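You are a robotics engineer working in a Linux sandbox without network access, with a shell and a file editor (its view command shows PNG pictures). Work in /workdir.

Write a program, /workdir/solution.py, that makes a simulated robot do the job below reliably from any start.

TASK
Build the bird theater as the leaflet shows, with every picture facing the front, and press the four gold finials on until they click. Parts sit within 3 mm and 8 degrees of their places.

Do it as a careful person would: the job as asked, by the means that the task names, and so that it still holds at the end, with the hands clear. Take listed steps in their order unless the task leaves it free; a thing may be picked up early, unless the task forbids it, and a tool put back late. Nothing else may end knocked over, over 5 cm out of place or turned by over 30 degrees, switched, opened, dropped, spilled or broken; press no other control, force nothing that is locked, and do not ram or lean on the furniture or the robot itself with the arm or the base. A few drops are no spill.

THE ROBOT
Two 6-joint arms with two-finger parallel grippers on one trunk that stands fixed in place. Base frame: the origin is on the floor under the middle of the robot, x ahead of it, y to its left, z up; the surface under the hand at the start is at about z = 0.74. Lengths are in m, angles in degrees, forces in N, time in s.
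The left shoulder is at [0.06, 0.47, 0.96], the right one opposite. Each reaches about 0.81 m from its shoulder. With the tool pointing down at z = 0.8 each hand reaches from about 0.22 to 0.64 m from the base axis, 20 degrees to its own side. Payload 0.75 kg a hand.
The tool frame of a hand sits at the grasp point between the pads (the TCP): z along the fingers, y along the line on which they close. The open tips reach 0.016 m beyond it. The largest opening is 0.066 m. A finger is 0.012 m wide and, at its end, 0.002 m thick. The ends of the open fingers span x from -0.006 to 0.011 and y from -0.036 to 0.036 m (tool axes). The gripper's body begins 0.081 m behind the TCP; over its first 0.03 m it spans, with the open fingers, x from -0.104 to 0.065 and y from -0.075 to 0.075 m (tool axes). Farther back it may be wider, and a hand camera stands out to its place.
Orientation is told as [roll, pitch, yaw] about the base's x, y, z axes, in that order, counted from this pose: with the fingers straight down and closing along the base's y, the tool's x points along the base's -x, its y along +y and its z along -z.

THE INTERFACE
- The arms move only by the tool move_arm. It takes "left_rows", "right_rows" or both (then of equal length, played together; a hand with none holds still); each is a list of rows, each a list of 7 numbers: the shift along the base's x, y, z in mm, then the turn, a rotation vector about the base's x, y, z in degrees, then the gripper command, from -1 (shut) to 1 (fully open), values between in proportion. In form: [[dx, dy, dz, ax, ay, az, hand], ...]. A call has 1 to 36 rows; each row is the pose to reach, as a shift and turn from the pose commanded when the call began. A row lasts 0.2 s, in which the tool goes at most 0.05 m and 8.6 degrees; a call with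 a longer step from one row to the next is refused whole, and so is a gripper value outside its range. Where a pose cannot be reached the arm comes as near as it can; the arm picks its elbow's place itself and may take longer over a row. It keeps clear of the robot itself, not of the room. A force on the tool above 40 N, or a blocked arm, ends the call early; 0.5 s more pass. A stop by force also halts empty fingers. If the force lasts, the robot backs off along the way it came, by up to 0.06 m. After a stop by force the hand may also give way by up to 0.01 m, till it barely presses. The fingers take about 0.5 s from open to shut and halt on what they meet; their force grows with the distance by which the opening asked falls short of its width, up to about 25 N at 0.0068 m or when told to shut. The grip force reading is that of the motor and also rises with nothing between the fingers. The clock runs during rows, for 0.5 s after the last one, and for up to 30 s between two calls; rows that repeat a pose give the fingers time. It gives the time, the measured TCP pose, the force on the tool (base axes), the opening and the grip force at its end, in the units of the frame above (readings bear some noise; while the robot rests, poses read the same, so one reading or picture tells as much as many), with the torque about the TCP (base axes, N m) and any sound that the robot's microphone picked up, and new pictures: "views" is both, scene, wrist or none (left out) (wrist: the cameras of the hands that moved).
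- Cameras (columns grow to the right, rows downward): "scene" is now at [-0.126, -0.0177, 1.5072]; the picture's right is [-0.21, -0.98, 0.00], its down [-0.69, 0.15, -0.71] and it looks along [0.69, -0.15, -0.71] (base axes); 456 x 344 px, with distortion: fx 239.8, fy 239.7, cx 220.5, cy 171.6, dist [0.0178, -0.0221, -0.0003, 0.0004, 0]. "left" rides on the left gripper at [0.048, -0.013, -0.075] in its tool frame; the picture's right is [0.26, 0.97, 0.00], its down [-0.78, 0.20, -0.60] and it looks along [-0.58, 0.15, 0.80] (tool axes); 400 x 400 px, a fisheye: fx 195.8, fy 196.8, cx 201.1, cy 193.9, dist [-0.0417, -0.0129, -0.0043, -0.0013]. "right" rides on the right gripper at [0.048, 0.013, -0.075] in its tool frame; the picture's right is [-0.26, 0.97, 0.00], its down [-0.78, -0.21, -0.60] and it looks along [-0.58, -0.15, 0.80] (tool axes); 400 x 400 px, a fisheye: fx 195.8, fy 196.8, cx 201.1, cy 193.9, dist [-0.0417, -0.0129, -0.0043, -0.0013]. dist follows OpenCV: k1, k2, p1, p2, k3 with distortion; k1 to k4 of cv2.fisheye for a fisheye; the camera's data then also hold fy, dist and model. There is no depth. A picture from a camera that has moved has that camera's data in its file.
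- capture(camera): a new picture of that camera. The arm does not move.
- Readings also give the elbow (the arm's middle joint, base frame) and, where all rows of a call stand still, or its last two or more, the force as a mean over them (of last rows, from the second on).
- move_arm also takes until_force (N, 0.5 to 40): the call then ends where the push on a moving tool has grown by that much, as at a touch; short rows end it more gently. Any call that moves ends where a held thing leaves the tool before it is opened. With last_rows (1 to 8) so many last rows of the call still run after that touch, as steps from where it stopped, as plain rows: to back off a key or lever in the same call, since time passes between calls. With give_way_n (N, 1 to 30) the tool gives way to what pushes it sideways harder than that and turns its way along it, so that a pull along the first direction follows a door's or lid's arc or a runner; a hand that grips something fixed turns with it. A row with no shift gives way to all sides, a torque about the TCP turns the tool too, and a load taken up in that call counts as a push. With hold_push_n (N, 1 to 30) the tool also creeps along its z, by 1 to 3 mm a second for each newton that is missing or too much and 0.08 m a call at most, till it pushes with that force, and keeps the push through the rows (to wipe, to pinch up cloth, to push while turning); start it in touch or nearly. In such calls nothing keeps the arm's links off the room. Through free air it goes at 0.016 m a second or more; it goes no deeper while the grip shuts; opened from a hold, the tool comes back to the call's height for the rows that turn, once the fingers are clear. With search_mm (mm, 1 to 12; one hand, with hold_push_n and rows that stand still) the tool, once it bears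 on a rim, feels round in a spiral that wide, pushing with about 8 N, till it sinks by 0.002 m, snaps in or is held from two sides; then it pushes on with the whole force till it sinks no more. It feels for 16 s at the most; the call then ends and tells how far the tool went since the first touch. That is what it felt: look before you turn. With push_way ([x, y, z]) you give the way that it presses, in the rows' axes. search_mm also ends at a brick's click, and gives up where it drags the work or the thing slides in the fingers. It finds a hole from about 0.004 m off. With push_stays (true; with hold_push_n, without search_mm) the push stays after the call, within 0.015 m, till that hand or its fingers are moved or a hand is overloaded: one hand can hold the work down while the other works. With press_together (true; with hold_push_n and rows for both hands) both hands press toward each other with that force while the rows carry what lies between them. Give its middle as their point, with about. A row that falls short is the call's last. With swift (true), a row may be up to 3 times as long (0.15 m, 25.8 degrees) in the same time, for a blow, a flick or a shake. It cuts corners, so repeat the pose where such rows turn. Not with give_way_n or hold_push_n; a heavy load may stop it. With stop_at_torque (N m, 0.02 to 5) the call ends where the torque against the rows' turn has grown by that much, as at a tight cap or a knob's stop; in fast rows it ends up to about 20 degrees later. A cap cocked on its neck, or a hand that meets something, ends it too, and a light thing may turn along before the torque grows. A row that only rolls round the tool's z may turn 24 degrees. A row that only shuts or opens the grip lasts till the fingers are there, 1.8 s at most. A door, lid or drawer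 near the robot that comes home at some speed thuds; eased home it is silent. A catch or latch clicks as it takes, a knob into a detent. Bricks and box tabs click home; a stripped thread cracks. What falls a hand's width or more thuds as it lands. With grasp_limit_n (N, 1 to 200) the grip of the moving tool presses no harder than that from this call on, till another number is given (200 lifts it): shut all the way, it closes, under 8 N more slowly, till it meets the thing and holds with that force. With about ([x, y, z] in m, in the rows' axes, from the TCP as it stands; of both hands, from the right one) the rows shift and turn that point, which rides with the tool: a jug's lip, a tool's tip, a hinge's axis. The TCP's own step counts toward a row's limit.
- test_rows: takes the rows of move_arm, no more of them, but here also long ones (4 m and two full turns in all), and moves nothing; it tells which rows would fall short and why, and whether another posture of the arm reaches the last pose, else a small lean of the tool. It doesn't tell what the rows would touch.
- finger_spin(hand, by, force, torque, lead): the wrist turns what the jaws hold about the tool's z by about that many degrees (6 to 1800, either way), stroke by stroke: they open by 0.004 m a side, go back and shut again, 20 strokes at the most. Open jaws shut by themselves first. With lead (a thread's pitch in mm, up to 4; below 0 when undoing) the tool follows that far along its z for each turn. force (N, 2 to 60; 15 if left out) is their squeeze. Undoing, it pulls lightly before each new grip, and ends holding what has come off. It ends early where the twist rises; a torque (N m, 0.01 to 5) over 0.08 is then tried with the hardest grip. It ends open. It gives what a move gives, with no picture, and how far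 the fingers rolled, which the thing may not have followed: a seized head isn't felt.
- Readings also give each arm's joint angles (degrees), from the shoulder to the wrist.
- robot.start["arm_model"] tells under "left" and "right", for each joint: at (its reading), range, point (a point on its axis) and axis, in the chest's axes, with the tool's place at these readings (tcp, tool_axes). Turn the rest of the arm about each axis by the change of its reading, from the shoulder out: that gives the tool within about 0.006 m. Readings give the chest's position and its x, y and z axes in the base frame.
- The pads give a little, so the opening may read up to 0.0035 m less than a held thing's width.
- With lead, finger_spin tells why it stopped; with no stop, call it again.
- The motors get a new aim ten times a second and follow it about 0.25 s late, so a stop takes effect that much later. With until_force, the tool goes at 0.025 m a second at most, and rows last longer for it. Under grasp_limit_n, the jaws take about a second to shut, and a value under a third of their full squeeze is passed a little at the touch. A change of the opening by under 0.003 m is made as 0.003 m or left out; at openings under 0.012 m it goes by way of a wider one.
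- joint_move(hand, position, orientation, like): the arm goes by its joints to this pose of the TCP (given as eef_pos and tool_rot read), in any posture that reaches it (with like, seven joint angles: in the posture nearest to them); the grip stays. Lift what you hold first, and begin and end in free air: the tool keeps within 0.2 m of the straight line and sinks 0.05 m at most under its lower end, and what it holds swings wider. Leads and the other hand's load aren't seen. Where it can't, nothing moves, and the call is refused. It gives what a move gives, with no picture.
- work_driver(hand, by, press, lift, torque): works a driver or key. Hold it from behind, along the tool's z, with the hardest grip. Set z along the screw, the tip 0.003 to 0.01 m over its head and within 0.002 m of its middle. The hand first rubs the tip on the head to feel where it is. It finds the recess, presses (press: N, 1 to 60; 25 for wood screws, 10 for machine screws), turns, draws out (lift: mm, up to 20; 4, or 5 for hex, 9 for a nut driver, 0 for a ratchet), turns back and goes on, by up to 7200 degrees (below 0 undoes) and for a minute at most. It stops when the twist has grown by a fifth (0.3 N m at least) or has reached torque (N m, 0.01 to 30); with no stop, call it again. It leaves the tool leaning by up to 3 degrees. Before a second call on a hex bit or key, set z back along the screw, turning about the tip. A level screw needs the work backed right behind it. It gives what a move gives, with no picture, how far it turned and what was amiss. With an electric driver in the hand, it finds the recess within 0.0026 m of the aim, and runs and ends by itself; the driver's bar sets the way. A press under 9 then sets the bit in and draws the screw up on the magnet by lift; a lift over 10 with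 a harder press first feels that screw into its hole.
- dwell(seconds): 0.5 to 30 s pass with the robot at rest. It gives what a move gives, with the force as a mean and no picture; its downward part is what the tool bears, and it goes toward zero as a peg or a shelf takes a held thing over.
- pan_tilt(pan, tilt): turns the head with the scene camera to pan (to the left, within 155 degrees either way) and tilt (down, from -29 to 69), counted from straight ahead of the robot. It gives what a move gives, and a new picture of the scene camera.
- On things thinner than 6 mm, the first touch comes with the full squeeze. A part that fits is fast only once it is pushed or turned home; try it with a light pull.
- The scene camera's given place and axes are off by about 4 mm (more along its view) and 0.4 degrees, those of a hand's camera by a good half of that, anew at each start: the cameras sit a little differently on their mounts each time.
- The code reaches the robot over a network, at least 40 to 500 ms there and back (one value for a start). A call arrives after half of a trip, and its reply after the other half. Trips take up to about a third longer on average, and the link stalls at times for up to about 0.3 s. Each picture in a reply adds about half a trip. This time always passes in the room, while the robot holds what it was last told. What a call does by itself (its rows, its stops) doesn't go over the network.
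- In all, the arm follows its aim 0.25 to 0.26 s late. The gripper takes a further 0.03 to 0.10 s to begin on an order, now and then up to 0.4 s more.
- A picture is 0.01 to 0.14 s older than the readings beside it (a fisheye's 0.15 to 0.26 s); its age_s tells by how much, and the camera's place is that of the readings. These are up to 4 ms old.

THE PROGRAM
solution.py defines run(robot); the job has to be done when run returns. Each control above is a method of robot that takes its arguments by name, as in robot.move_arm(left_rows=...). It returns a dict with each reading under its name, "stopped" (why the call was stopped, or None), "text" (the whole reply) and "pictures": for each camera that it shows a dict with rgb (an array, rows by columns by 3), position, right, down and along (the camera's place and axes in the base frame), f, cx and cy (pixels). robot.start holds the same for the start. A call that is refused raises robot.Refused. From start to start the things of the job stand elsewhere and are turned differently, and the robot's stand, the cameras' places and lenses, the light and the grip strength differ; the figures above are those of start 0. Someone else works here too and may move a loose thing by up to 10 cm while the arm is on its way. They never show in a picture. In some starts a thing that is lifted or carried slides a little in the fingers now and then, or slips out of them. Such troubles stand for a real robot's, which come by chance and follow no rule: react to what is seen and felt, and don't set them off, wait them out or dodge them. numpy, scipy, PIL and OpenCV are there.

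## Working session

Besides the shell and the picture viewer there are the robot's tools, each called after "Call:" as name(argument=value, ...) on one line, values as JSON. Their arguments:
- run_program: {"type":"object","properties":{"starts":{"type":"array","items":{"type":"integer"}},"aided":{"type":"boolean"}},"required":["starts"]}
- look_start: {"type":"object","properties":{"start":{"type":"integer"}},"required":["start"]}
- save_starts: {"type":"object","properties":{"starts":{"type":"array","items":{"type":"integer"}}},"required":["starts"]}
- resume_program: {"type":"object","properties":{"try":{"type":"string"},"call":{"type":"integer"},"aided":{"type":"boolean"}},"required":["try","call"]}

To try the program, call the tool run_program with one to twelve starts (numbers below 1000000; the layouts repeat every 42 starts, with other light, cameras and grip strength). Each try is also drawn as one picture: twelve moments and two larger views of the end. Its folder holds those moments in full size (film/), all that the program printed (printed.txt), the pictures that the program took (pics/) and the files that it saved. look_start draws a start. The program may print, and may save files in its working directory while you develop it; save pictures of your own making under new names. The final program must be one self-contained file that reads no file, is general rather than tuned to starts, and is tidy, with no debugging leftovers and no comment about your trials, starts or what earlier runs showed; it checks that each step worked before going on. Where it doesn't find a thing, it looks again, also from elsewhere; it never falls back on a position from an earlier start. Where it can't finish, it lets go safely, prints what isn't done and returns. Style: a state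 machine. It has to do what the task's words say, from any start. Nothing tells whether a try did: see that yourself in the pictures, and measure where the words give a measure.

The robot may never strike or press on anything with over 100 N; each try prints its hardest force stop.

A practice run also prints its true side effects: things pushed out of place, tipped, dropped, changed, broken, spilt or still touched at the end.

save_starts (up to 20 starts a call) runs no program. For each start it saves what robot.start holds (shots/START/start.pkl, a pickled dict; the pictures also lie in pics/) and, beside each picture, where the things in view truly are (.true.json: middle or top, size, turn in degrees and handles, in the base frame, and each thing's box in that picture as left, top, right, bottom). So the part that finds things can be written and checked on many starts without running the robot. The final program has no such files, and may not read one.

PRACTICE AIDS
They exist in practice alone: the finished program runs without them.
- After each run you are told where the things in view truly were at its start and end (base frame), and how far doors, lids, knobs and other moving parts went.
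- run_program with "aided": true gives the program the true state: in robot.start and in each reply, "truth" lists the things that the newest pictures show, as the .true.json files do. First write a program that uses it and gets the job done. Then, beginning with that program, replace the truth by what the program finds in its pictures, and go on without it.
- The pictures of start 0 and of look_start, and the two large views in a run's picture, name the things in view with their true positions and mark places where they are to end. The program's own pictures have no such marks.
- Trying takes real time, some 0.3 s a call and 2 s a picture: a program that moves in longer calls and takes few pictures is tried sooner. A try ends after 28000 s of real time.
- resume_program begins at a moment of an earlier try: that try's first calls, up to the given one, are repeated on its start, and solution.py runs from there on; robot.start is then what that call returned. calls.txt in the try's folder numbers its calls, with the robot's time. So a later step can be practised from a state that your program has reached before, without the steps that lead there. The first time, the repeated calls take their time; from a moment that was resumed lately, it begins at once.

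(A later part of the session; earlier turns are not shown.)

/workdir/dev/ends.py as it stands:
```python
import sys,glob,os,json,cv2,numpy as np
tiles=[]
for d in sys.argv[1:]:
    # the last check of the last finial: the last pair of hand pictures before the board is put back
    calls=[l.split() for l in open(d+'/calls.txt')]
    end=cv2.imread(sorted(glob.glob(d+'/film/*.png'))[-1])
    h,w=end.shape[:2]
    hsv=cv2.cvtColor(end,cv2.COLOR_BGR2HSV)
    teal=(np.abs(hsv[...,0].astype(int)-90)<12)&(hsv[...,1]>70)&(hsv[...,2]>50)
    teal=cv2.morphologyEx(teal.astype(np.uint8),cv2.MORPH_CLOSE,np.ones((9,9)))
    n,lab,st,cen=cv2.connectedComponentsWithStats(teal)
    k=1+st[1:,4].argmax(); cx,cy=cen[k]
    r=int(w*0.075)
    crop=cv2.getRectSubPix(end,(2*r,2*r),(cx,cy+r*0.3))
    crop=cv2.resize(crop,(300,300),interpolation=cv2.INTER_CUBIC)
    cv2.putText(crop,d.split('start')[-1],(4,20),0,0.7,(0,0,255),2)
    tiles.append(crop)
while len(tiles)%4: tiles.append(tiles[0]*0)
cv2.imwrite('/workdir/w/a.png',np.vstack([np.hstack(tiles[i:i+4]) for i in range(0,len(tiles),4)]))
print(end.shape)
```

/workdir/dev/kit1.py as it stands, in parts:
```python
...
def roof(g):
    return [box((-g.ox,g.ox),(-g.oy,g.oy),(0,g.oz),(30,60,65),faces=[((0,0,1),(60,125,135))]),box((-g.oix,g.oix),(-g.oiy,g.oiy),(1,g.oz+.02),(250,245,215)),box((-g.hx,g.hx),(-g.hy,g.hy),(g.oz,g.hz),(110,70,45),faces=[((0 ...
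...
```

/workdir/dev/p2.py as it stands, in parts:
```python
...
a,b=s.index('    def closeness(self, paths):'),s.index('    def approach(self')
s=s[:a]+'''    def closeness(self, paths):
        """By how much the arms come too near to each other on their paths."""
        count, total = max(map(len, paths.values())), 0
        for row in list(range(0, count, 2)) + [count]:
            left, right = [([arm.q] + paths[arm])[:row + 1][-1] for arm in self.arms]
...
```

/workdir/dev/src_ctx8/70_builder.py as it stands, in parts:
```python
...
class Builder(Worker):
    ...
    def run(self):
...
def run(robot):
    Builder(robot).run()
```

Call:
resume_program(try="029_start219", call=140, aided=true)

```text
start 219: the program ran to its end; ended at 350 s after 4 calls; force stops 0; side effects: none; picture: runs/030_start219/film.png
truly, at the start (base frame, m): grooved wall middle [0.616, 0.17, 0.793], turned -180.0 degrees; grooved wall middle [0.425, -0.464, 0.793], turned 90.0 degrees; sky card middle [0.59, 0.035, 0.796], turned -90.0 degrees; green hedge card middle [0.53, 0.17, 0.796], turned -90.0 degrees; yellow leaf card middle [0.485, 0.035, 0.796], turned -90.0 degrees; brown leaf card middle [0.405, 0.17, 0.796], turned -90.0 degrees; red curtain card middle [0.379, 0.035, 0.797], turned -90.0 degrees; robin cutout middle [0.385, -0.264, 0.785], turned -90.0 degrees; purple flower cutout middle [0.385, -0.325, 0.78], turned -90.0 degrees; fern cutout middle [0.385, -0.385, 0.778], turned -90.0 degrees; theater roof middle [0.56, -0.33, 0.761], turned -90.0 degrees; gold finial middle [0.447, -0.255, 0.761], turned -90.0 degrees; gold finial middle [0.447, -0.303, 0.761], turned -90.0 degrees; gold finial middle [0.447, -0.351, 0.761], turned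 -90.0 degrees; gold finial middle [0.447, -0.399, 0.761], turned -90.0 degrees; theater floor middle [0.495, -0.13, 0.807], turned -90.0 degrees
truly, at the end (base frame, m): grooved wall middle [0.598, 0.34, 0.755], turned 0.0 degrees; grooved wall middle [0.429, -0.027, 0.807], turned 90.0 degrees; sky card middle [0.524, 0.205, 0.796], turned -90.0 degrees; green hedge card middle [0.464, 0.34, 0.796], turned -90.0 degrees; yellow leaf card middle [0.419, 0.205, 0.796], turned -90.0 degrees; brown leaf card middle [0.339, 0.34, 0.796], turned -90.0 degrees; red curtain card middle [0.314, 0.205, 0.796], turned -90.0 degrees; robin cutout middle [0.44, 0.028, 0.785], turned -90.0 degrees; purple flower cutout middle [0.419, 0.065, 0.78], turned -90.0 degrees; fern cutout middle [0.398, 0.009, 0.778], turned -90.0 degrees; theater roof middle [0.494, -0.16, 0.761], turned -90.0 degrees; gold finial middle [0.381, -0.085, 0.761], turned -90.0 degrees; gold finial middle [0.381, -0.133, 0.761], turned -90.0 degrees; gold finial middle [0.381, -0.181, 0.761], turned -90.0 degrees; gold finial middle [0.381, -0.229, 0.761], turned -90.0 degrees; theater floor middle [0.429, 0.039, 0.807], turned -90.0 degrees
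{'t': 346.6, 'stopped': 'stopped in row 7 (left hand): the held thing left the tool; the commanded pose is now the measured one', 'left_eef_pos': [0.549, 0.3414, 0.8627], 'left_opening': 0.0, 'left_ft_force': [0.8, -1.0, 0.2]} None
[([0.598, 0.34, 0.755], 0.0, 99), ([0.429, -0.027, 0.807], 90.0, 0)]
[([0.598, 0.34, 0.755], 0.0, 99), ([0.429, -0.027, 0.807], 90.0, 0)]
```

```bash
cd /workdir && cp dev/final_v1.py solution.py && md5sum solution.py
```

```text
d9f56dce7ed9d5bba9d2ad6429ae4e3f  solution.py
```

Call:
run_program(starts=[222,223,224,225,226,227,228,229,230,231,232,233])

```text
start 222: the program ran to its end; ended at 1226 s after 521 calls; force stops 0; side effects: none; picture: runs/031_start222/film.png
truly, at the start (base frame, m): grooved wall middle [0.616, 0.37, 0.793], turned -180.0 degrees; grooved wall middle [0.425, -0.264, 0.793], turned 90.0 degrees; sky card middle [0.59, 0.235, 0.796], turned -90.0 degrees; green hedge card middle [0.53, 0.37, 0.796], turned -90.0 degrees; yellow leaf card middle [0.485, 0.235, 0.796], turned -90.0 degrees; brown leaf card middle [0.405, 0.37, 0.796], turned -90.0 degrees; red curtain card middle [0.379, 0.235, 0.797], turned -90.0 degrees; robin cutout middle [0.385, -0.064, 0.785], turned -90.0 degrees; purple flower cutout middle [0.385, -0.125, 0.78], turned -90.0 degrees; fern cutout middle [0.385, -0.185, 0.778], turned -90.0 degrees; theater roof middle [0.56, -0.13, 0.761], turned -90.0 degrees; gold finial middle [0.447, -0.055, 0.761], turned -90.0 degrees; gold finial middle [0.447, -0.103, 0.761], turned -90.0 degrees; gold finial middle [0.447, -0.151, 0.761], turned -90.0 degrees; gold finial middle [0.447, -0.199, 0.761], turned -90.0 degrees; theater floor middle [0.495, 0.07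, 0.807], turned -90.0 degrees
truly, at the end (base frame, m): grooved wall middle [0.484, 0.135, 0.807], turned -91.0 degrees; grooved wall middle [0.483, 0.002, 0.807], turned 90.0 degrees; yellow leaf card middle [0.484, 0.068, 0.806], turned -90.0 degrees; brown leaf card middle [0.463, 0.068, 0.806], turned -90.0 degrees; red curtain card middle [0.442, 0.069, 0.806], turned -90.0 degrees; theater roof middle [0.484, 0.068, 0.861], turned -90.0 degrees; gold finial middle [0.429, 0.136, 0.865], turned -69.0 degrees; gold finial middle [0.538, 0.001, 0.865], turned -66.0 degrees; gold finial middle [0.428, 0.002, 0.865], turned -56.0 degrees
The theater is built.

start 223: the program ran to its end; ended at 1353 s after 531 calls; force stops 0; side effects: none; picture: runs/031_start223/film.png
truly, at the start (base frame, m): grooved wall middle [0.666, 0.37, 0.793], turned -180.0 degrees; grooved wall middle [0.475, -0.264, 0.793], turned 90.0 degrees; sky card middle [0.64, 0.235, 0.796], turned -90.0 degrees; green hedge card middle [0.58, 0.37, 0.796], turned -90.0 degrees; yellow leaf card middle [0.535, 0.235, 0.796], turned -90.0 degrees; brown leaf card middle [0.455, 0.37, 0.796], turned -90.0 degrees; red curtain card middle [0.429, 0.235, 0.797], turned -90.0 degrees; robin cutout middle [0.435, -0.064, 0.785], turned -90.0 degrees; purple flower cutout middle [0.435, -0.125, 0.78], turned -90.0 degrees; fern cutout middle [0.435, -0.185, 0.778], turned -90.0 degrees; theater roof middle [0.61, -0.13, 0.761], turned -90.0 degrees; gold finial middle [0.497, -0.055, 0.761], turned -90.0 degrees; gold finial middle [0.497, -0.103, 0.761], turned -90.0 degrees; gold finial middle [0.511, -0.134, 0.758], turned -164.0 degrees; gold finial middle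 [0.497, -0.199, 0.761], turned -90.0 degrees; theater floor middle [0.545, 0.07, 0.807], turned -90.0 degrees
truly, at the end (base frame, m): grooved wall middle [0.532, 0.134, 0.807], turned -90.0 degrees; grooved wall middle [0.531, 0.002, 0.807], turned 89.0 degrees; yellow leaf card middle [0.532, 0.068, 0.806], turned -90.0 degrees; brown leaf card middle [0.511, 0.068, 0.806], turned -90.0 degrees; red curtain card middle [0.49, 0.068, 0.806], turned -90.0 degrees; fern cutout middle [0.499, 0.038, 0.778], turned -90.0 degrees; theater roof middle [0.532, 0.069, 0.861], turned -90.0 degrees; gold finial middle [0.587, 0.135, 0.865], turned -149.0 degrees; gold finial middle [0.477, 0.135, 0.865], turned -69.0 degrees; gold finial middle [0.476, 0.001, 0.865], turned -36.0 degrees; gold finial middle [0.586, 0.001, 0.865], turned -69.0 degrees
The theater is built.

start 224: the program ran to its end; ended at 1391 s after 536 calls; force stops 0; side effects: none; picture: runs/031_start224/film.png
truly, at the start (base frame, m): grooved wall middle [0.716, 0.32, 0.793], turned -180.0 degrees; grooved wall middle [0.525, -0.314, 0.793], turned 90.0 degrees; sky card middle [0.69, 0.185, 0.796], turned -90.0 degrees; green hedge card middle [0.63, 0.32, 0.796], turned -90.0 degrees; yellow leaf card middle [0.585, 0.185, 0.796], turned -90.0 degrees; brown leaf card middle [0.505, 0.32, 0.796], turned -90.0 degrees; red curtain card middle [0.479, 0.185, 0.797], turned -90.0 degrees; robin cutout middle [0.485, -0.114, 0.785], turned -90.0 degrees; purple flower cutout middle [0.485, -0.175, 0.78], turned -90.0 degrees; fern cutout middle [0.485, -0.235, 0.778], turned -90.0 degrees; theater roof middle [0.66, -0.18, 0.761], turned -90.0 degrees; gold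 finial middle [0.542, -0.091, 0.758], turned 84.0 degrees; gold finial middle [0.541, -0.167, 0.758], turned -77.0 degrees; gold finial middle [0.537, -0.258, 0.758], turned -69.0 degrees; folded yellow t-shirt middle [0.236, 0.884, 0.77], turned 1.0 degrees; folded yellow t-shirt middle [0.242, 0.89, 0.75], turned -1.0 degrees
truly, at the end (base frame, m): grooved wall middle [0.584, 0.082, 0.807], turned -90.0 degrees; grooved wall middle [0.583, -0.05, 0.807], turned 90.0 degrees; yellow leaf card middle [0.583, 0.016, 0.806], turned -91.0 degrees; brown leaf card middle [0.563, 0.016, 0.806], turned -91.0 degrees; red curtain card middle [0.542, 0.016, 0.806], turned -90.0 degrees; purple flower cutout middle [0.57, 0.042, 0.78], turned -90.0 degrees; theater roof middle [0.583, 0.016, 0.861], turned -91.0 degrees; gold finial middle [0.528, 0.083, 0.865], turned 173.0 degrees; gold finial middle [0.528, -0.051, 0.865], turned -113.0 degrees; gold finial middle [0.638, 0.083, 0.865], turned -117.0 degrees; gold finial middle [0.638, -0.051, 0.865], turned -94.0 degrees
The theater is built.

start 225: the program ran to its end; ended at 1517 s after 567 calls; force stops 0; side effects: none; picture: runs/031_start225/film.png
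truly, at the start (base frame, m): grooved wall middle [0.566, 0.37, 0.793], turned -180.0 degrees; grooved wall middle [0.375, -0.264, 0.793], turned 90.0 degrees; sky card middle [0.54, 0.235, 0.796], turned -90.0 degrees; green hedge card middle [0.48, 0.37, 0.796], turned -90.0 degrees; yellow leaf card middle [0.435, 0.235, 0.796], turned -90.0 degrees; brown leaf card middle [0.355, 0.37, 0.796], turned -90.0 degrees; red curtain card middle [0.329, 0.235, 0.797], turned -90.0 degrees; robin cutout middle [0.335, -0.064, 0.785], turned -90.0 degrees; purple flower cutout middle [0.335, -0.125, 0.78], turned -90.0 degrees; fern cutout middle [0.335, -0.185, 0.778], turned -90.0 degrees; theater roof middle [0.533, -0.222, 0.761], turned 94.0 degrees; gold finial middle [0.377, -0.038, 0.758], turned -102.0 degrees; gold finial middle [0.397, -0.103, 0.761], turned -90.0 degrees; gold finial middle [0.379, -0.156, 0.758], turned 108.0 degrees; gold finial middle [0.392, -0.218, 0.758], turned -21.0 degrees; theater floor middle [0.445, 0.07, 0.807], turned -90.0 degrees
truly, at the end (base frame, m): grooved wall middle [0.434, 0.135, 0.807], turned -90.0 degrees; grooved wall middle [0.434, 0.002, 0.807], turned 90.0 degrees; brown leaf card middle [0.413, 0.069, 0.806], turned -90.0 degrees; red curtain card middle [0.392, 0.068, 0.806], turned -90.0 degrees; theater roof middle [0.434, 0.068, 0.861], turned 90.0 degrees; gold finial middle [0.379, 0.001, 0.865], turned -70.0 degrees; gold finial middle [0.379, 0.135, 0.865], turned 131.0 degrees; gold finial middle [0.489, 0.001, 0.865], turned -37.0 degrees
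The theater is built.

start 226: the program ran to its end; ended at 1265 s after 513 calls; force stops 0; side effects: none; picture: runs/031_start226/film.png
truly, at the start (base frame, m): grooved wall middle [0.566, 0.27, 0.793], turned -180.0 degrees; grooved wall middle [0.375, -0.364, 0.793], turned 90.0 degrees; sky card middle [0.54, 0.135, 0.796], turned -90.0 degrees; green hedge card middle [0.48, 0.27, 0.796], turned -90.0 degrees; yellow leaf card middle [0.435, 0.135, 0.796], turned -90.0 degrees; brown leaf card middle [0.355, 0.27, 0.796], turned -90.0 degrees; red curtain card middle [0.329, 0.135, 0.797], turned -90.0 degrees; robin cutout middle [0.335, -0.164, 0.785], turned -90.0 degrees; purple flower cutout middle [0.335, -0.225, 0.78], turned -90.0 degrees; fern cutout middle [0.335, -0.285, 0.778], turned -90.0 degrees; theater roof middle [0.51, -0.23, 0.761], turned -90.0 degrees; gold finial middle [0.397, -0.155, 0.761], turned -90.0 degrees; gold finial middle [0.397, -0.203, 0.761], turned -90.0 degrees; gold finial middle [0.397, -0.251, 0.761], turned -90.0 degrees; gold finial middle [0.397, -0.299, 0.761], turned -90.0 degrees; theater floor middle [0.445, -0.03, 0.807], turned -90.0 degrees
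truly, at the end (base frame, m): grooved wall middle [0.433, 0.034, 0.807], turned -91.0 degrees; grooved wall middle [0.433, -0.098, 0.807], turned 90.0 degrees; brown leaf card middle [0.413, -0.033, 0.806], turned -90.0 degrees; red curtain card middle [0.392, -0.032, 0.806], turned -90.0 degrees; theater roof middle [0.433, -0.031, 0.861], turned -90.0 degrees; gold finial middle [0.488, 0.035, 0.865], turned -142.0 degrees; gold finial middle [0.378, 0.036, 0.865], turned -65.0 degrees; gold finial middle [0.487, -0.099, 0.865], turned -84.0 degrees; gold finial middle [0.377, -0.098, 0.865], turned -70.0 degrees
The theater is built.

start 227: the program ran to its end; ended at 1319 s after 539 calls; force stops 0; side effects: none; picture: runs/031_start227/film.png
truly, at the start (base frame, m): grooved wall middle [0.666, 0.32, 0.793], turned -180.0 degrees; grooved wall middle [0.475, -0.314, 0.793], turned 90.0 degrees; sky card middle [0.64, 0.185, 0.796], turned -90.0 degrees; green hedge card middle [0.58, 0.32, 0.796], turned -90.0 degrees; yellow leaf card middle [0.535, 0.185, 0.796], turned -90.0 degrees; brown leaf card middle [0.455, 0.32, 0.796], turned -90.0 degrees; red curtain card middle [0.429, 0.185, 0.797], turned -90.0 degrees; robin cutout middle [0.435, -0.114, 0.785], turned -90.0 degrees; purple flower cutout middle [0.435, -0.175, 0.78], turned -90.0 degrees; fern cutout middle [0.435, -0.235, 0.778], turned -90.0 degrees; theater roof middle [0.61, -0.18, 0.761], turned -90.0 degrees; gold finial middle [0.502, -0.114, 0.758], turned -146.0 degrees; gold finial middle [0.517, -0.163, 0.758], turned 14.0 degrees; gold finial middle [0.497, -0.201, 0.761], turned -90.0 degrees; gold finial middle [0.497, -0.249, 0.761], turned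 -90.0 degrees; theater floor middle [0.545, 0.02, 0.807], turned -90.0 degrees
truly, at the end (base frame, m): grooved wall middle [0.532, 0.085, 0.807], turned -90.0 degrees; grooved wall middle [0.532, -0.048, 0.807], turned 90.0 degrees; brown leaf card middle [0.511, 0.018, 0.806], turned -90.0 degrees; red curtain card middle [0.491, 0.018, 0.806], turned -90.0 degrees; theater roof middle [0.532, 0.019, 0.861], turned -90.0 degrees; gold finial middle [0.476, -0.048, 0.865], turned -66.0 degrees; gold finial middle [0.586, -0.049, 0.865], turned -83.0 degrees; gold finial middle [0.587, 0.085, 0.865], turned -148.0 degrees; gold finial middle [0.477, 0.086, 0.865], turned -53.0 degrees
The theater is built.

start 228: the program ran to its end; ended at 1174 s after 516 calls; force stops 0; side effects: none; picture: runs/031_start228/film.png
truly, at the start (base frame, m): grooved wall middle [0.566, 0.22, 0.793], turned -180.0 degrees; grooved wall middle [0.375, -0.414, 0.793], turned 90.0 degrees; sky card middle [0.54, 0.085, 0.796], turned -90.0 degrees; green hedge card middle [0.48, 0.22, 0.796], turned -90.0 degrees; yellow leaf card middle [0.435, 0.085, 0.796], turned -90.0 degrees; brown leaf card middle [0.355, 0.22, 0.796], turned -90.0 degrees; red curtain card middle [0.329, 0.085, 0.797], turned -90.0 degrees; robin cutout middle [0.335, -0.214, 0.785], turned -90.0 degrees; purple flower cutout middle [0.335, -0.275, 0.78], turned -90.0 degrees; fern cutout middle [0.335, -0.335, 0.778], turned -90.0 degrees; theater roof middle [0.51, -0.28, 0.761], turned -90.0 degrees; gold finial middle [0.379, -0.207, 0.758], turned -16.0 degrees; gold finial middle [0.397, -0.253, 0.761], turned -90.0 degrees; gold finial middle [0.397, -0.301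, 0.761], turned -90.0 degrees; gold finial middle [0.397, -0.349, 0.761], turned -90.0 degrees; theater floor middle [0.445, -0.08, 0.807], turned -90.0 degrees
truly, at the end (base frame, m): grooved wall middle [0.432, -0.016, 0.807], turned -91.0 degrees; grooved wall middle [0.431, -0.148, 0.807], turned 90.0 degrees; brown leaf card middle [0.411, -0.083, 0.806], turned -90.0 degrees; red curtain card middle [0.39, -0.082, 0.806], turned -90.0 degrees; fern cutout middle [0.4, -0.111, 0.778], turned -90.0 degrees; theater roof middle [0.432, -0.082, 0.861], turned -90.0 degrees; gold finial middle [0.376, -0.148, 0.865], turned -41.0 degrees; gold finial middle [0.487, -0.015, 0.865], turned -147.0 degrees; gold finial middle [0.377, -0.014, 0.865], turned -71.0 degrees; gold finial middle [0.486, -0.149, 0.865], turned -67.0 degrees; theater floor middle [0.432, -0.082, 0.807], turned -90.0 degrees
The theater is built.

start 229: the program ran to its end; ended at 1433 s after 550 calls; force stops 0; side effects: none; picture: runs/031_start229/film.png
truly, at the start (base frame, m): grooved wall middle [0.666, 0.27, 0.793], turned -180.0 degrees; grooved wall middle [0.475, -0.364, 0.793], turned 90.0 degrees; sky card middle [0.64, 0.135, 0.796], turned -90.0 degrees; green hedge card middle [0.58, 0.27, 0.796], turned -90.0 degrees; yellow leaf card middle [0.535, 0.135, 0.796], turned -90.0 degrees; brown leaf card middle [0.455, 0.27, 0.796], turned -90.0 degrees; red curtain card middle [0.429, 0.135, 0.797], turned -90.0 degrees; robin cutout middle [0.435, -0.164, 0.785], turned -90.0 degrees; purple flower cutout middle [0.435, -0.225, 0.78], turned -90.0 degrees; fern cutout middle [0.435, -0.285, 0.778], turned -90.0 degrees; theater roof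 middle [0.61, -0.23, 0.761], turned -90.0 degrees; gold finial middle [0.495, -0.14, 0.758], turned 31.0 degrees; gold finial middle [0.505, -0.185, 0.758], turned 53.0 degrees; gold finial middle [0.497, -0.251, 0.761], turned -90.0 degrees; gold finial middle [0.497, -0.299, 0.761], turned -90.0 degrees; folded yellow t-shirt middle [0.186, 0.834, 0.77], turned 1.0 degrees
truly, at the end (base frame, m): grooved wall middle [0.531, 0.037, 0.807], turned -90.0 degrees; grooved wall middle [0.53, -0.096, 0.807], turned 90.0 degrees; brown leaf card middle [0.51, -0.03, 0.806], turned -90.0 degrees; red curtain card middle [0.489, -0.029, 0.806], turned -90.0 degrees; fern cutout middle [0.5, -0.06, 0.778], turned -90.0 degrees; theater roof middle [0.531, -0.029, 0.861], turned -90.0 degrees; gold finial middle [0.475, -0.096, 0.865], turned -113.0 degrees; gold finial middle [0.585, -0.097, 0.865], turned -80.0 degrees; gold finial middle [0.586, 0.037, 0.865], turned 4.0 degrees; gold finial middle [0.476, 0.038, 0.865], turned -67.0 degrees
The theater is built.

start 230: the program ran to its end; ended at 1365 s after 512 calls; force stops 0; side effects: none; picture: runs/031_start230/film.png
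truly, at the start (base frame, m): grooved wall middle [0.566, 0.22, 0.793], turned -180.0 degrees; grooved wall middle [0.375, -0.414, 0.793], turned 90.0 degrees; sky card middle [0.54, 0.085, 0.796], turned -90.0 degrees; green hedge card middle [0.48, 0.22, 0.796], turned -90.0 degrees; yellow leaf card middle [0.435, 0.085, 0.796], turned -90.0 degrees; brown leaf card middle [0.355, 0.22, 0.796], turned -90.0 degrees; red curtain card middle [0.329, 0.085, 0.797], turned -90.0 degrees; robin cutout middle [0.335, -0.214, 0.785], turned -90.0 degrees; purple flower cutout middle [0.335, -0.275, 0.78], turned -90.0 degrees; fern cutout middle [0.335, -0.335, 0.778], turned -90.0 degrees; theater roof middle [0.51, -0.28, 0.761], turned -90.0 degrees; gold finial middle [0.397, -0.205, 0.761], turned -90.0 degrees; gold finial middle [0.397, -0.253, 0.761], turned -90.0 degrees; gold finial middle [0.397, -0.301, 0.761], turned -90.0 degrees; gold finial middle [0.379, -0.347, 0.758], turned 176.0 degrees; theater floor middle [0.445, -0.08, 0.807], turned -90.0 degrees
truly, at the end (base frame, m): grooved wall middle [0.432, -0.015, 0.807], turned -91.0 degrees; grooved wall middle [0.431, -0.148, 0.807], turned 90.0 degrees; brown leaf card middle [0.411, -0.081, 0.806], turned -91.0 degrees; red curtain card middle [0.39, -0.082, 0.806], turned -91.0 degrees; fern cutout middle [0.4, -0.111, 0.778], turned -91.0 degrees; theater roof middle [0.431, -0.082, 0.861], turned -91.0 degrees; gold finial middle [0.487, -0.015, 0.865], turned -139.0 degrees; gold finial middle [0.486, -0.149, 0.865], turned -87.0 degrees; gold finial middle [0.377, -0.014, 0.865], turned -73.0 degrees; gold finial middle [0.376, -0.148, 0.865], turned -24.0 degrees; theater floor middle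 [0.432, -0.081, 0.807], turned -91.0 degrees
The theater is built.

start 231: the program ran to its end; ended at 1199 s after 504 calls; force stops 0; side effects: none; picture: runs/031_start231/film.png
truly, at the start (base frame, m): grooved wall middle [0.516, 0.17, 0.793], turned -180.0 degrees; grooved wall middle [0.325, -0.464, 0.793], turned 90.0 degrees; sky card middle [0.49, 0.035, 0.796], turned -90.0 degrees; green hedge card middle [0.43, 0.17, 0.796], turned -90.0 degrees; yellow leaf card middle [0.385, 0.035, 0.796], turned -90.0 degrees; brown leaf card middle [0.305, 0.17, 0.796], turned -90.0 degrees; red curtain card middle [0.279, 0.035, 0.797], turned -90.0 degrees; robin cutout middle [0.285, -0.264, 0.785], turned -90.0 degrees; purple flower cutout middle [0.285, -0.325, 0.78], turned -90.0 degrees; fern cutout middle [0.285, -0.385, 0.778], turned -90.0 degrees; theater roof middle [0.46, -0.33, 0.761], turned -90.0 degrees; gold finial middle [0.347, -0.255, 0.761], turned -90.0 degrees; gold finial middle [0.347, -0.303, 0.761], turned -90.0 degrees; gold finial middle [0.347, -0.351, 0.761], turned -90.0 degrees; gold finial middle [0.347, -0.399, 0.761], turned -90.0 degrees; theater floor middle [0.395, -0.13, 0.807], turned -90.0 degrees
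truly, at the end (base frame, m): grooved wall middle [0.389, -0.059, 0.807], turned -90.0 degrees; grooved wall middle [0.389, -0.192, 0.807], turned 90.0 degrees; brown leaf card middle [0.369, -0.126, 0.806], turned -90.0 degrees; red curtain card middle [0.347, -0.126, 0.806], turned -90.0 degrees; fern cutout middle [0.358, -0.155, 0.778], turned -90.0 degrees; theater roof middle [0.389, -0.125, 0.861], turned -90.0 degrees; gold finial middle [0.444, -0.058, 0.865], turned -144.0 degrees; gold finial middle [0.334, -0.059, 0.865], turned -58.0 degrees; gold finial middle [0.444, -0.192, 0.865], turned -81.0 degrees; gold finial middle [0.334, -0.193, 0.865], turned -77.0 degrees; theater floor middle [0.389, -0.125, 0.807], turned -90.0 degrees; theater project board middle [0.389, -0.125, 0.755], turned -90.0 degrees
The theater is built.

start 232: the program ran to its end; ended at 1463 s after 522 calls; force stops 0; side effects: none; picture: runs/031_start232/film.png
truly, at the start (base frame, m): grooved wall middle [0.516, 0.22, 0.793], turned -180.0 degrees; grooved wall middle [0.325, -0.414, 0.793], turned 90.0 degrees; sky card middle [0.49, 0.085, 0.796], turned -90.0 degrees; green hedge card middle [0.43, 0.22, 0.796], turned -90.0 degrees; yellow leaf card middle [0.385, 0.085, 0.796], turned -90.0 degrees; brown leaf card middle [0.305, 0.22, 0.796], turned -90.0 degrees; red curtain card middle [0.279, 0.085, 0.797], turned -90.0 degrees; robin cutout middle [0.285, -0.214, 0.785], turned -90.0 degrees; purple flower cutout middle [0.285, -0.275, 0.78], turned -90.0 degrees; fern cutout middle [0.285, -0.335, 0.778], turned -90.0 degrees; theater roof middle [0.46, -0.28, 0.761], turned -90.0 degrees; gold finial middle [0.357, -0.196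, 0.758], turned 8.0 degrees; gold finial middle [0.346, -0.271, 0.758], turned -113.0 degrees; gold finial middle [0.36, -0.308, 0.758], turned -145.0 degrees; gold finial middle [0.347, -0.349, 0.761], turned -90.0 degrees; theater floor middle [0.395, -0.08, 0.807], turned -90.0 degrees
truly, at the end (base frame, m): grooved wall middle [0.388, -0.009, 0.807], turned -90.0 degrees; grooved wall middle [0.389, -0.142, 0.807], turned 90.0 degrees; brown leaf card middle [0.368, -0.076, 0.806], turned -90.0 degrees; red curtain card middle [0.347, -0.076, 0.806], turned -90.0 degrees; theater roof middle [0.388, -0.075, 0.861], turned -90.0 degrees; gold finial middle [0.333, -0.143, 0.865], turned -68.0 degrees; gold finial middle [0.443, -0.142, 0.865], turned -79.0 degrees; gold finial middle [0.333, -0.009, 0.865], turned 174.0 degrees; gold finial middle [0.443, -0.008, 0.865], turned 23.0 degrees; theater floor middle [0.388, -0.075, 0.807], turned -90.0 degrees; theater project board middle [0.387, -0.076, 0.755], turned -90.0 degrees
The theater is built.

start 233: the program ran to its end; ended at 1324 s after 502 calls; force stops 0; side effects: none; picture: runs/031_start233/film.png
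truly, at the start (base frame, m): grooved wall middle [0.516, 0.22, 0.793], turned -180.0 degrees; grooved wall middle [0.325, -0.414, 0.793], turned 90.0 degrees; sky card middle [0.49, 0.085, 0.796], turned -90.0 degrees; green hedge card middle [0.43, 0.22, 0.796], turned -90.0 degrees; yellow leaf card middle [0.385, 0.085, 0.796], turned -90.0 degrees; brown leaf card middle [0.305, 0.22, 0.796], turned -90.0 degrees; red curtain card middle [0.279, 0.085, 0.797], turned -90.0 degrees; robin cutout middle [0.285, -0.214, 0.785], turned -90.0 degrees; purple flower cutout middle [0.285, -0.275, 0.78], turned -90.0 degrees; fern cutout middle [0.285, -0.335, 0.778], turned -90.0 degrees; theater roof middle [0.46, -0.28, 0.761], turned -90.0 degrees; gold finial middle [0.36, -0.217, 0.758], turned 105.0 degrees; gold finial middle [0.347, -0.253, 0.761], turned -90.0 degrees; gold finial middle [0.347, -0.301, 0.761], turned -90.0 degrees; gold finial middle [0.347, -0.349, 0.761], turned -90.0 degrees; theater floor middle [0.395, -0.08, 0.807], turned -90.0 degrees
truly, at the end (base frame, m): grooved wall middle [0.387, -0.019, 0.807], turned -90.0 degrees; grooved wall middle [0.387, -0.151, 0.807], turned 90.0 degrees; brown leaf card middle [0.366, -0.085, 0.806], turned -90.0 degrees; red curtain card middle [0.345, -0.086, 0.806], turned -90.0 degrees; theater roof middle [0.386, -0.084, 0.861], turned -90.0 degrees; gold finial middle [0.331, -0.151, 0.865], turned -81.0 degrees; gold finial middle [0.441, -0.017, 0.865], turned -153.0 degrees; gold finial middle [0.331, -0.017, 0.865], turned -73.0 degrees; gold finial middle [0.441, -0.151, 0.865], turned -69.0 degrees; theater floor middle [0.386, -0.084, 0.807], turned -90.0 degrees; theater project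 board middle [0.386, -0.084, 0.755], turned -90.0 degrees
The theater is built.
```

```bash
cd /workdir/dev && python3 ends.py $(ls -d ../runs/031_start*) && cat > inner.py <<'EOF'
import sys,glob,json,cv2,numpy as np
# For each run: the watching hand's picture of the theater after the last card, before the roof.
tiles=[]
for d in sys.argv[1:]:
    fs=sorted(glob.glob(d+'/pics/*_*.png'),key=lambda f:int(f.split('/')[-1].split('_')[0]))
    best=None
    for f in fs:
        if 'right' not in f: continue
        im=cv2.imread(f); hsv=cv2.cvtColor(im,cv2.COLOR_BGR2HSV).astype(int)
        red=((hsv[...,0]<6)|(hsv[...,0]>174))&(hsv[...,1]>140)&(hsv[...,2]>45)
        teal=(abs(hsv[...,0]-90)<12)&(hsv[...,1]>70)&(hsv[...,2]>50)
        j=json.load(open(f[:-3]+'json'))
        n=int(f.split('/')[-1].split('_')[0])
        if n>300 and j['position'][2]<0.93 and j['along'][2]>-0.7:
            s=red.sum()-3*teal.sum()
            if best is None or s>best[0]:
                v,u=np.nonzero(red); best=(s,f,im,(float(np.median(u)),float(np.median(v))) if len(u) else (200.,200.))
    s,f,im,c=best
    t=cv2.resize(cv2.getRectSubPix(im,(200,200),c),(300,300),interpolation=cv2.INTER_CUBIC)[::-1,::-1].copy()
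    t=(255*(t/255.)**0.7).astype(np.uint8)
    cv2.putText(t,d.split('start')[-1]+' '+f.split('/')[-1][:3],(4,20),0,0.6,(0,0,255),2); tiles.append(t)
while len(tiles)%4: tiles.append(tiles[0]*0)
cv2.imwrite('/workdir/w/b.png',np.vstack([np.hstack(tiles[i:i+4]) for i in range(0,len(tiles),4)]))
EOF
python3 inner.py $(ls -d ../runs/031_start*) && ls -la /workdir/w/a.png /workdir/w/b.png
```

```text
(400, 640, 3)
-rw-r--r-- 1 agent agent 1123620 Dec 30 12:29 /workdir/w/a.png
-rw-r--r-- 1 agent agent 1336553 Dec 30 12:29 /workdir/w/b.png
```

View /workdir/w/a.png

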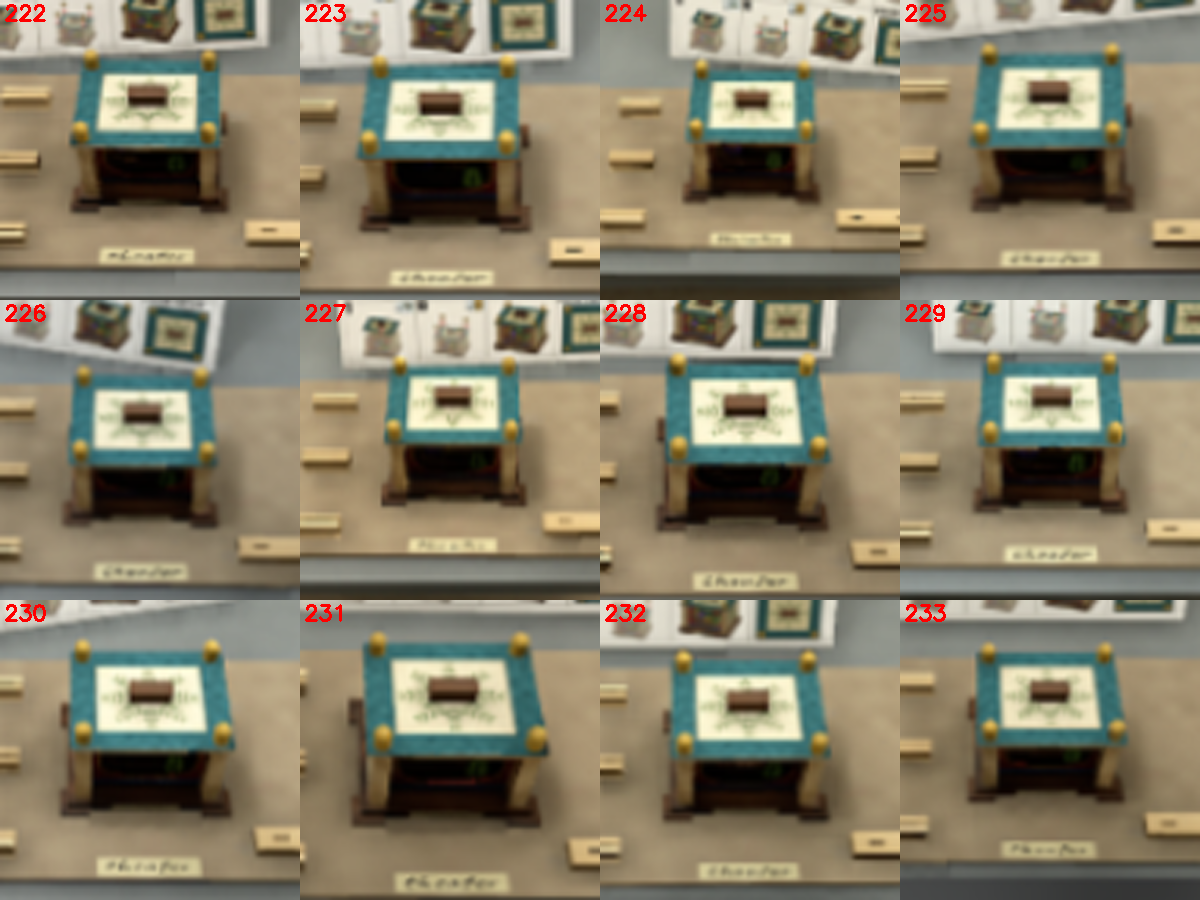

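View /workdir/w/b.png

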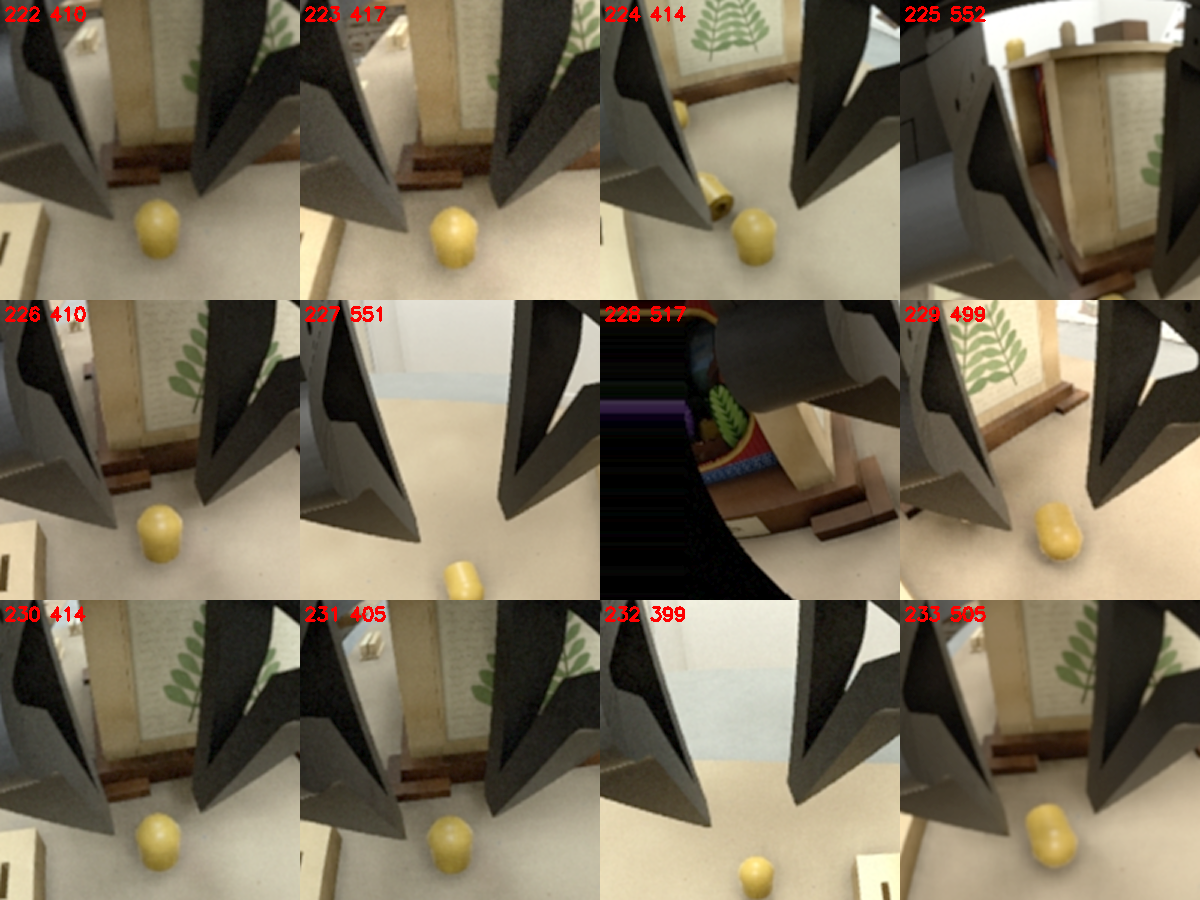

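```bash
cd /workdir/dev && cat > inner.py <<'EOF'
import sys,glob,json,cv2,numpy as np
# For each run: the hand picture that shows most of the red card and the purple flower together, late in the run.
tiles=[]
for d in sys.argv[1:]:
    best=None
    for f in glob.glob(d+'/pics/*_*.png'):
        n=int(f.split('/')[-1].split('_')[0])
        if 'scene' in f or n<330: continue
        im=cv2.imread(f); hsv=cv2.cvtColor(cv2.GaussianBlur(im,(0,0),1),cv2.COLOR_BGR2HSV).astype(int)
        red=((hsv[...,0]<6)|(hsv[...,0]>172))&(hsv[...,1]>130)&(hsv[...,2]>35)
        purple=(abs(hsv[...,0]-140)<14)&(hsv[...,1]>70)&(hsv[...,2]>35)
        s=np.sqrt(red.sum()*purple.sum())
        if s>0 and (best is None or s>best[0]):
            v,u=np.nonzero(red); best=(s,f,im,(float(u.mean()),float(v.mean())))
    s,f,im,c=best
    t=cv2.resize(cv2.getRectSubPix(im,(170,170),c),(300,300),interpolation=cv2.INTER_CUBIC)[::-1,::-1].copy()
    t=(255*(t/255.)**0.6).astype(np.uint8)
    cv2.putText(t,d.split('start')[-1]+' '+f.split('/')[-1][:5],(4,20),0,0.6,(0,255,255),2); tiles.append(t)
while len(tiles)%4: tiles.append(tiles[0]*0)
cv2.imwrite('/workdir/w/b.png',np.vstack([np.hstack(tiles[i:i+4]) for i in range(0,len(tiles),4)]))
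EOF
python3 inner.py $(ls -d ../runs/031_start*) && ls -la /workdir/w/b.png
```

```text
-rw-r--r-- 1 agent agent 1648582 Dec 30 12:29 /workdir/w/b.png
```

View /workdir/w/b.png

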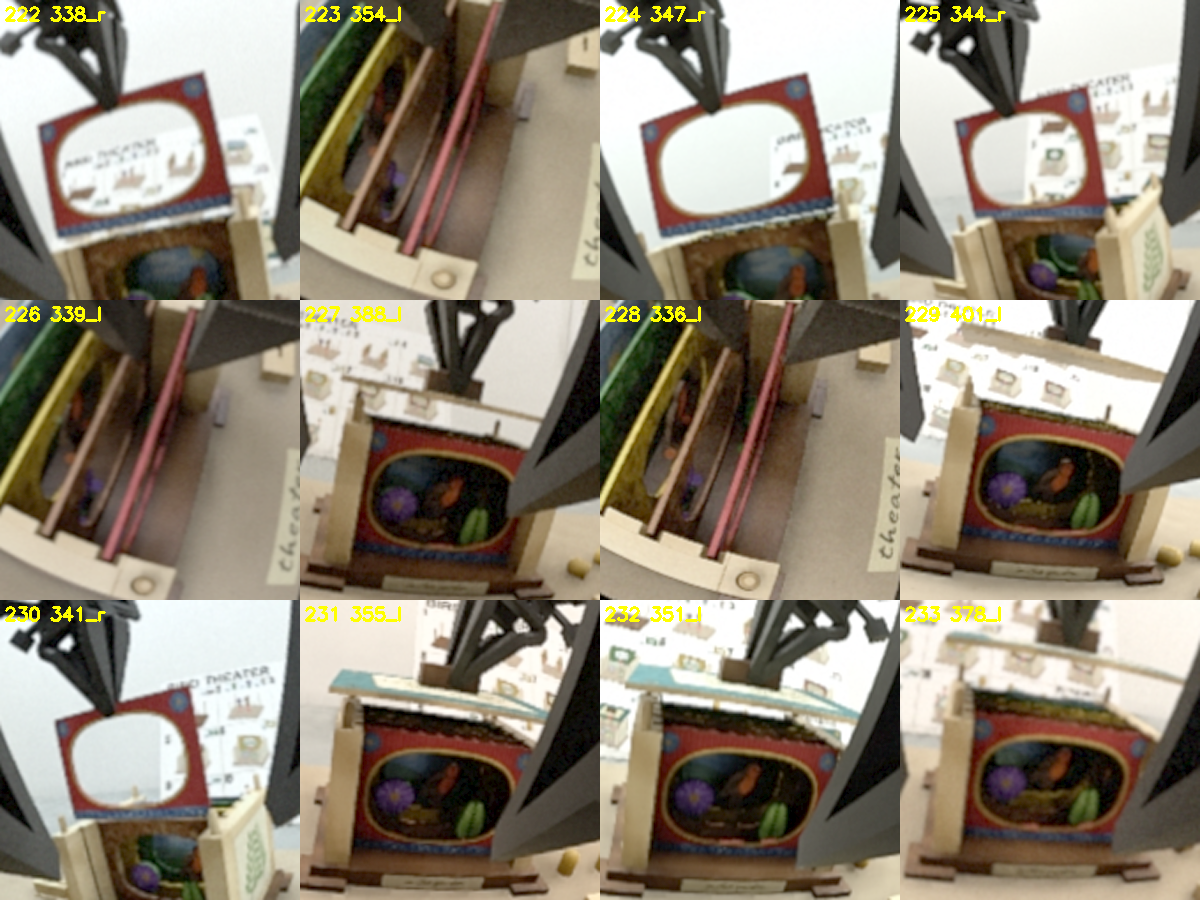

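```bash
cd /workdir && md5sum solution.py runs/031_start233/solution.py runs/029_start210/solution.py && grep -nE "open\(|pickle|truth|harness|TODO" solution.py; grep -c "print(" solution.py; cat runs/029_start*/printed.txt runs/031_start*/printed.txt | grep -c "The theater is built"
```

```text
d9f56dce7ed9d5bba9d2ad6429ae4e3f  solution.py
d9f56dce7ed9d5bba9d2ad6429ae4e3f  runs/031_start233/solution.py
d9f56dce7ed9d5bba9d2ad6429ae4e3f  runs/029_start210/solution.py
2
23
```

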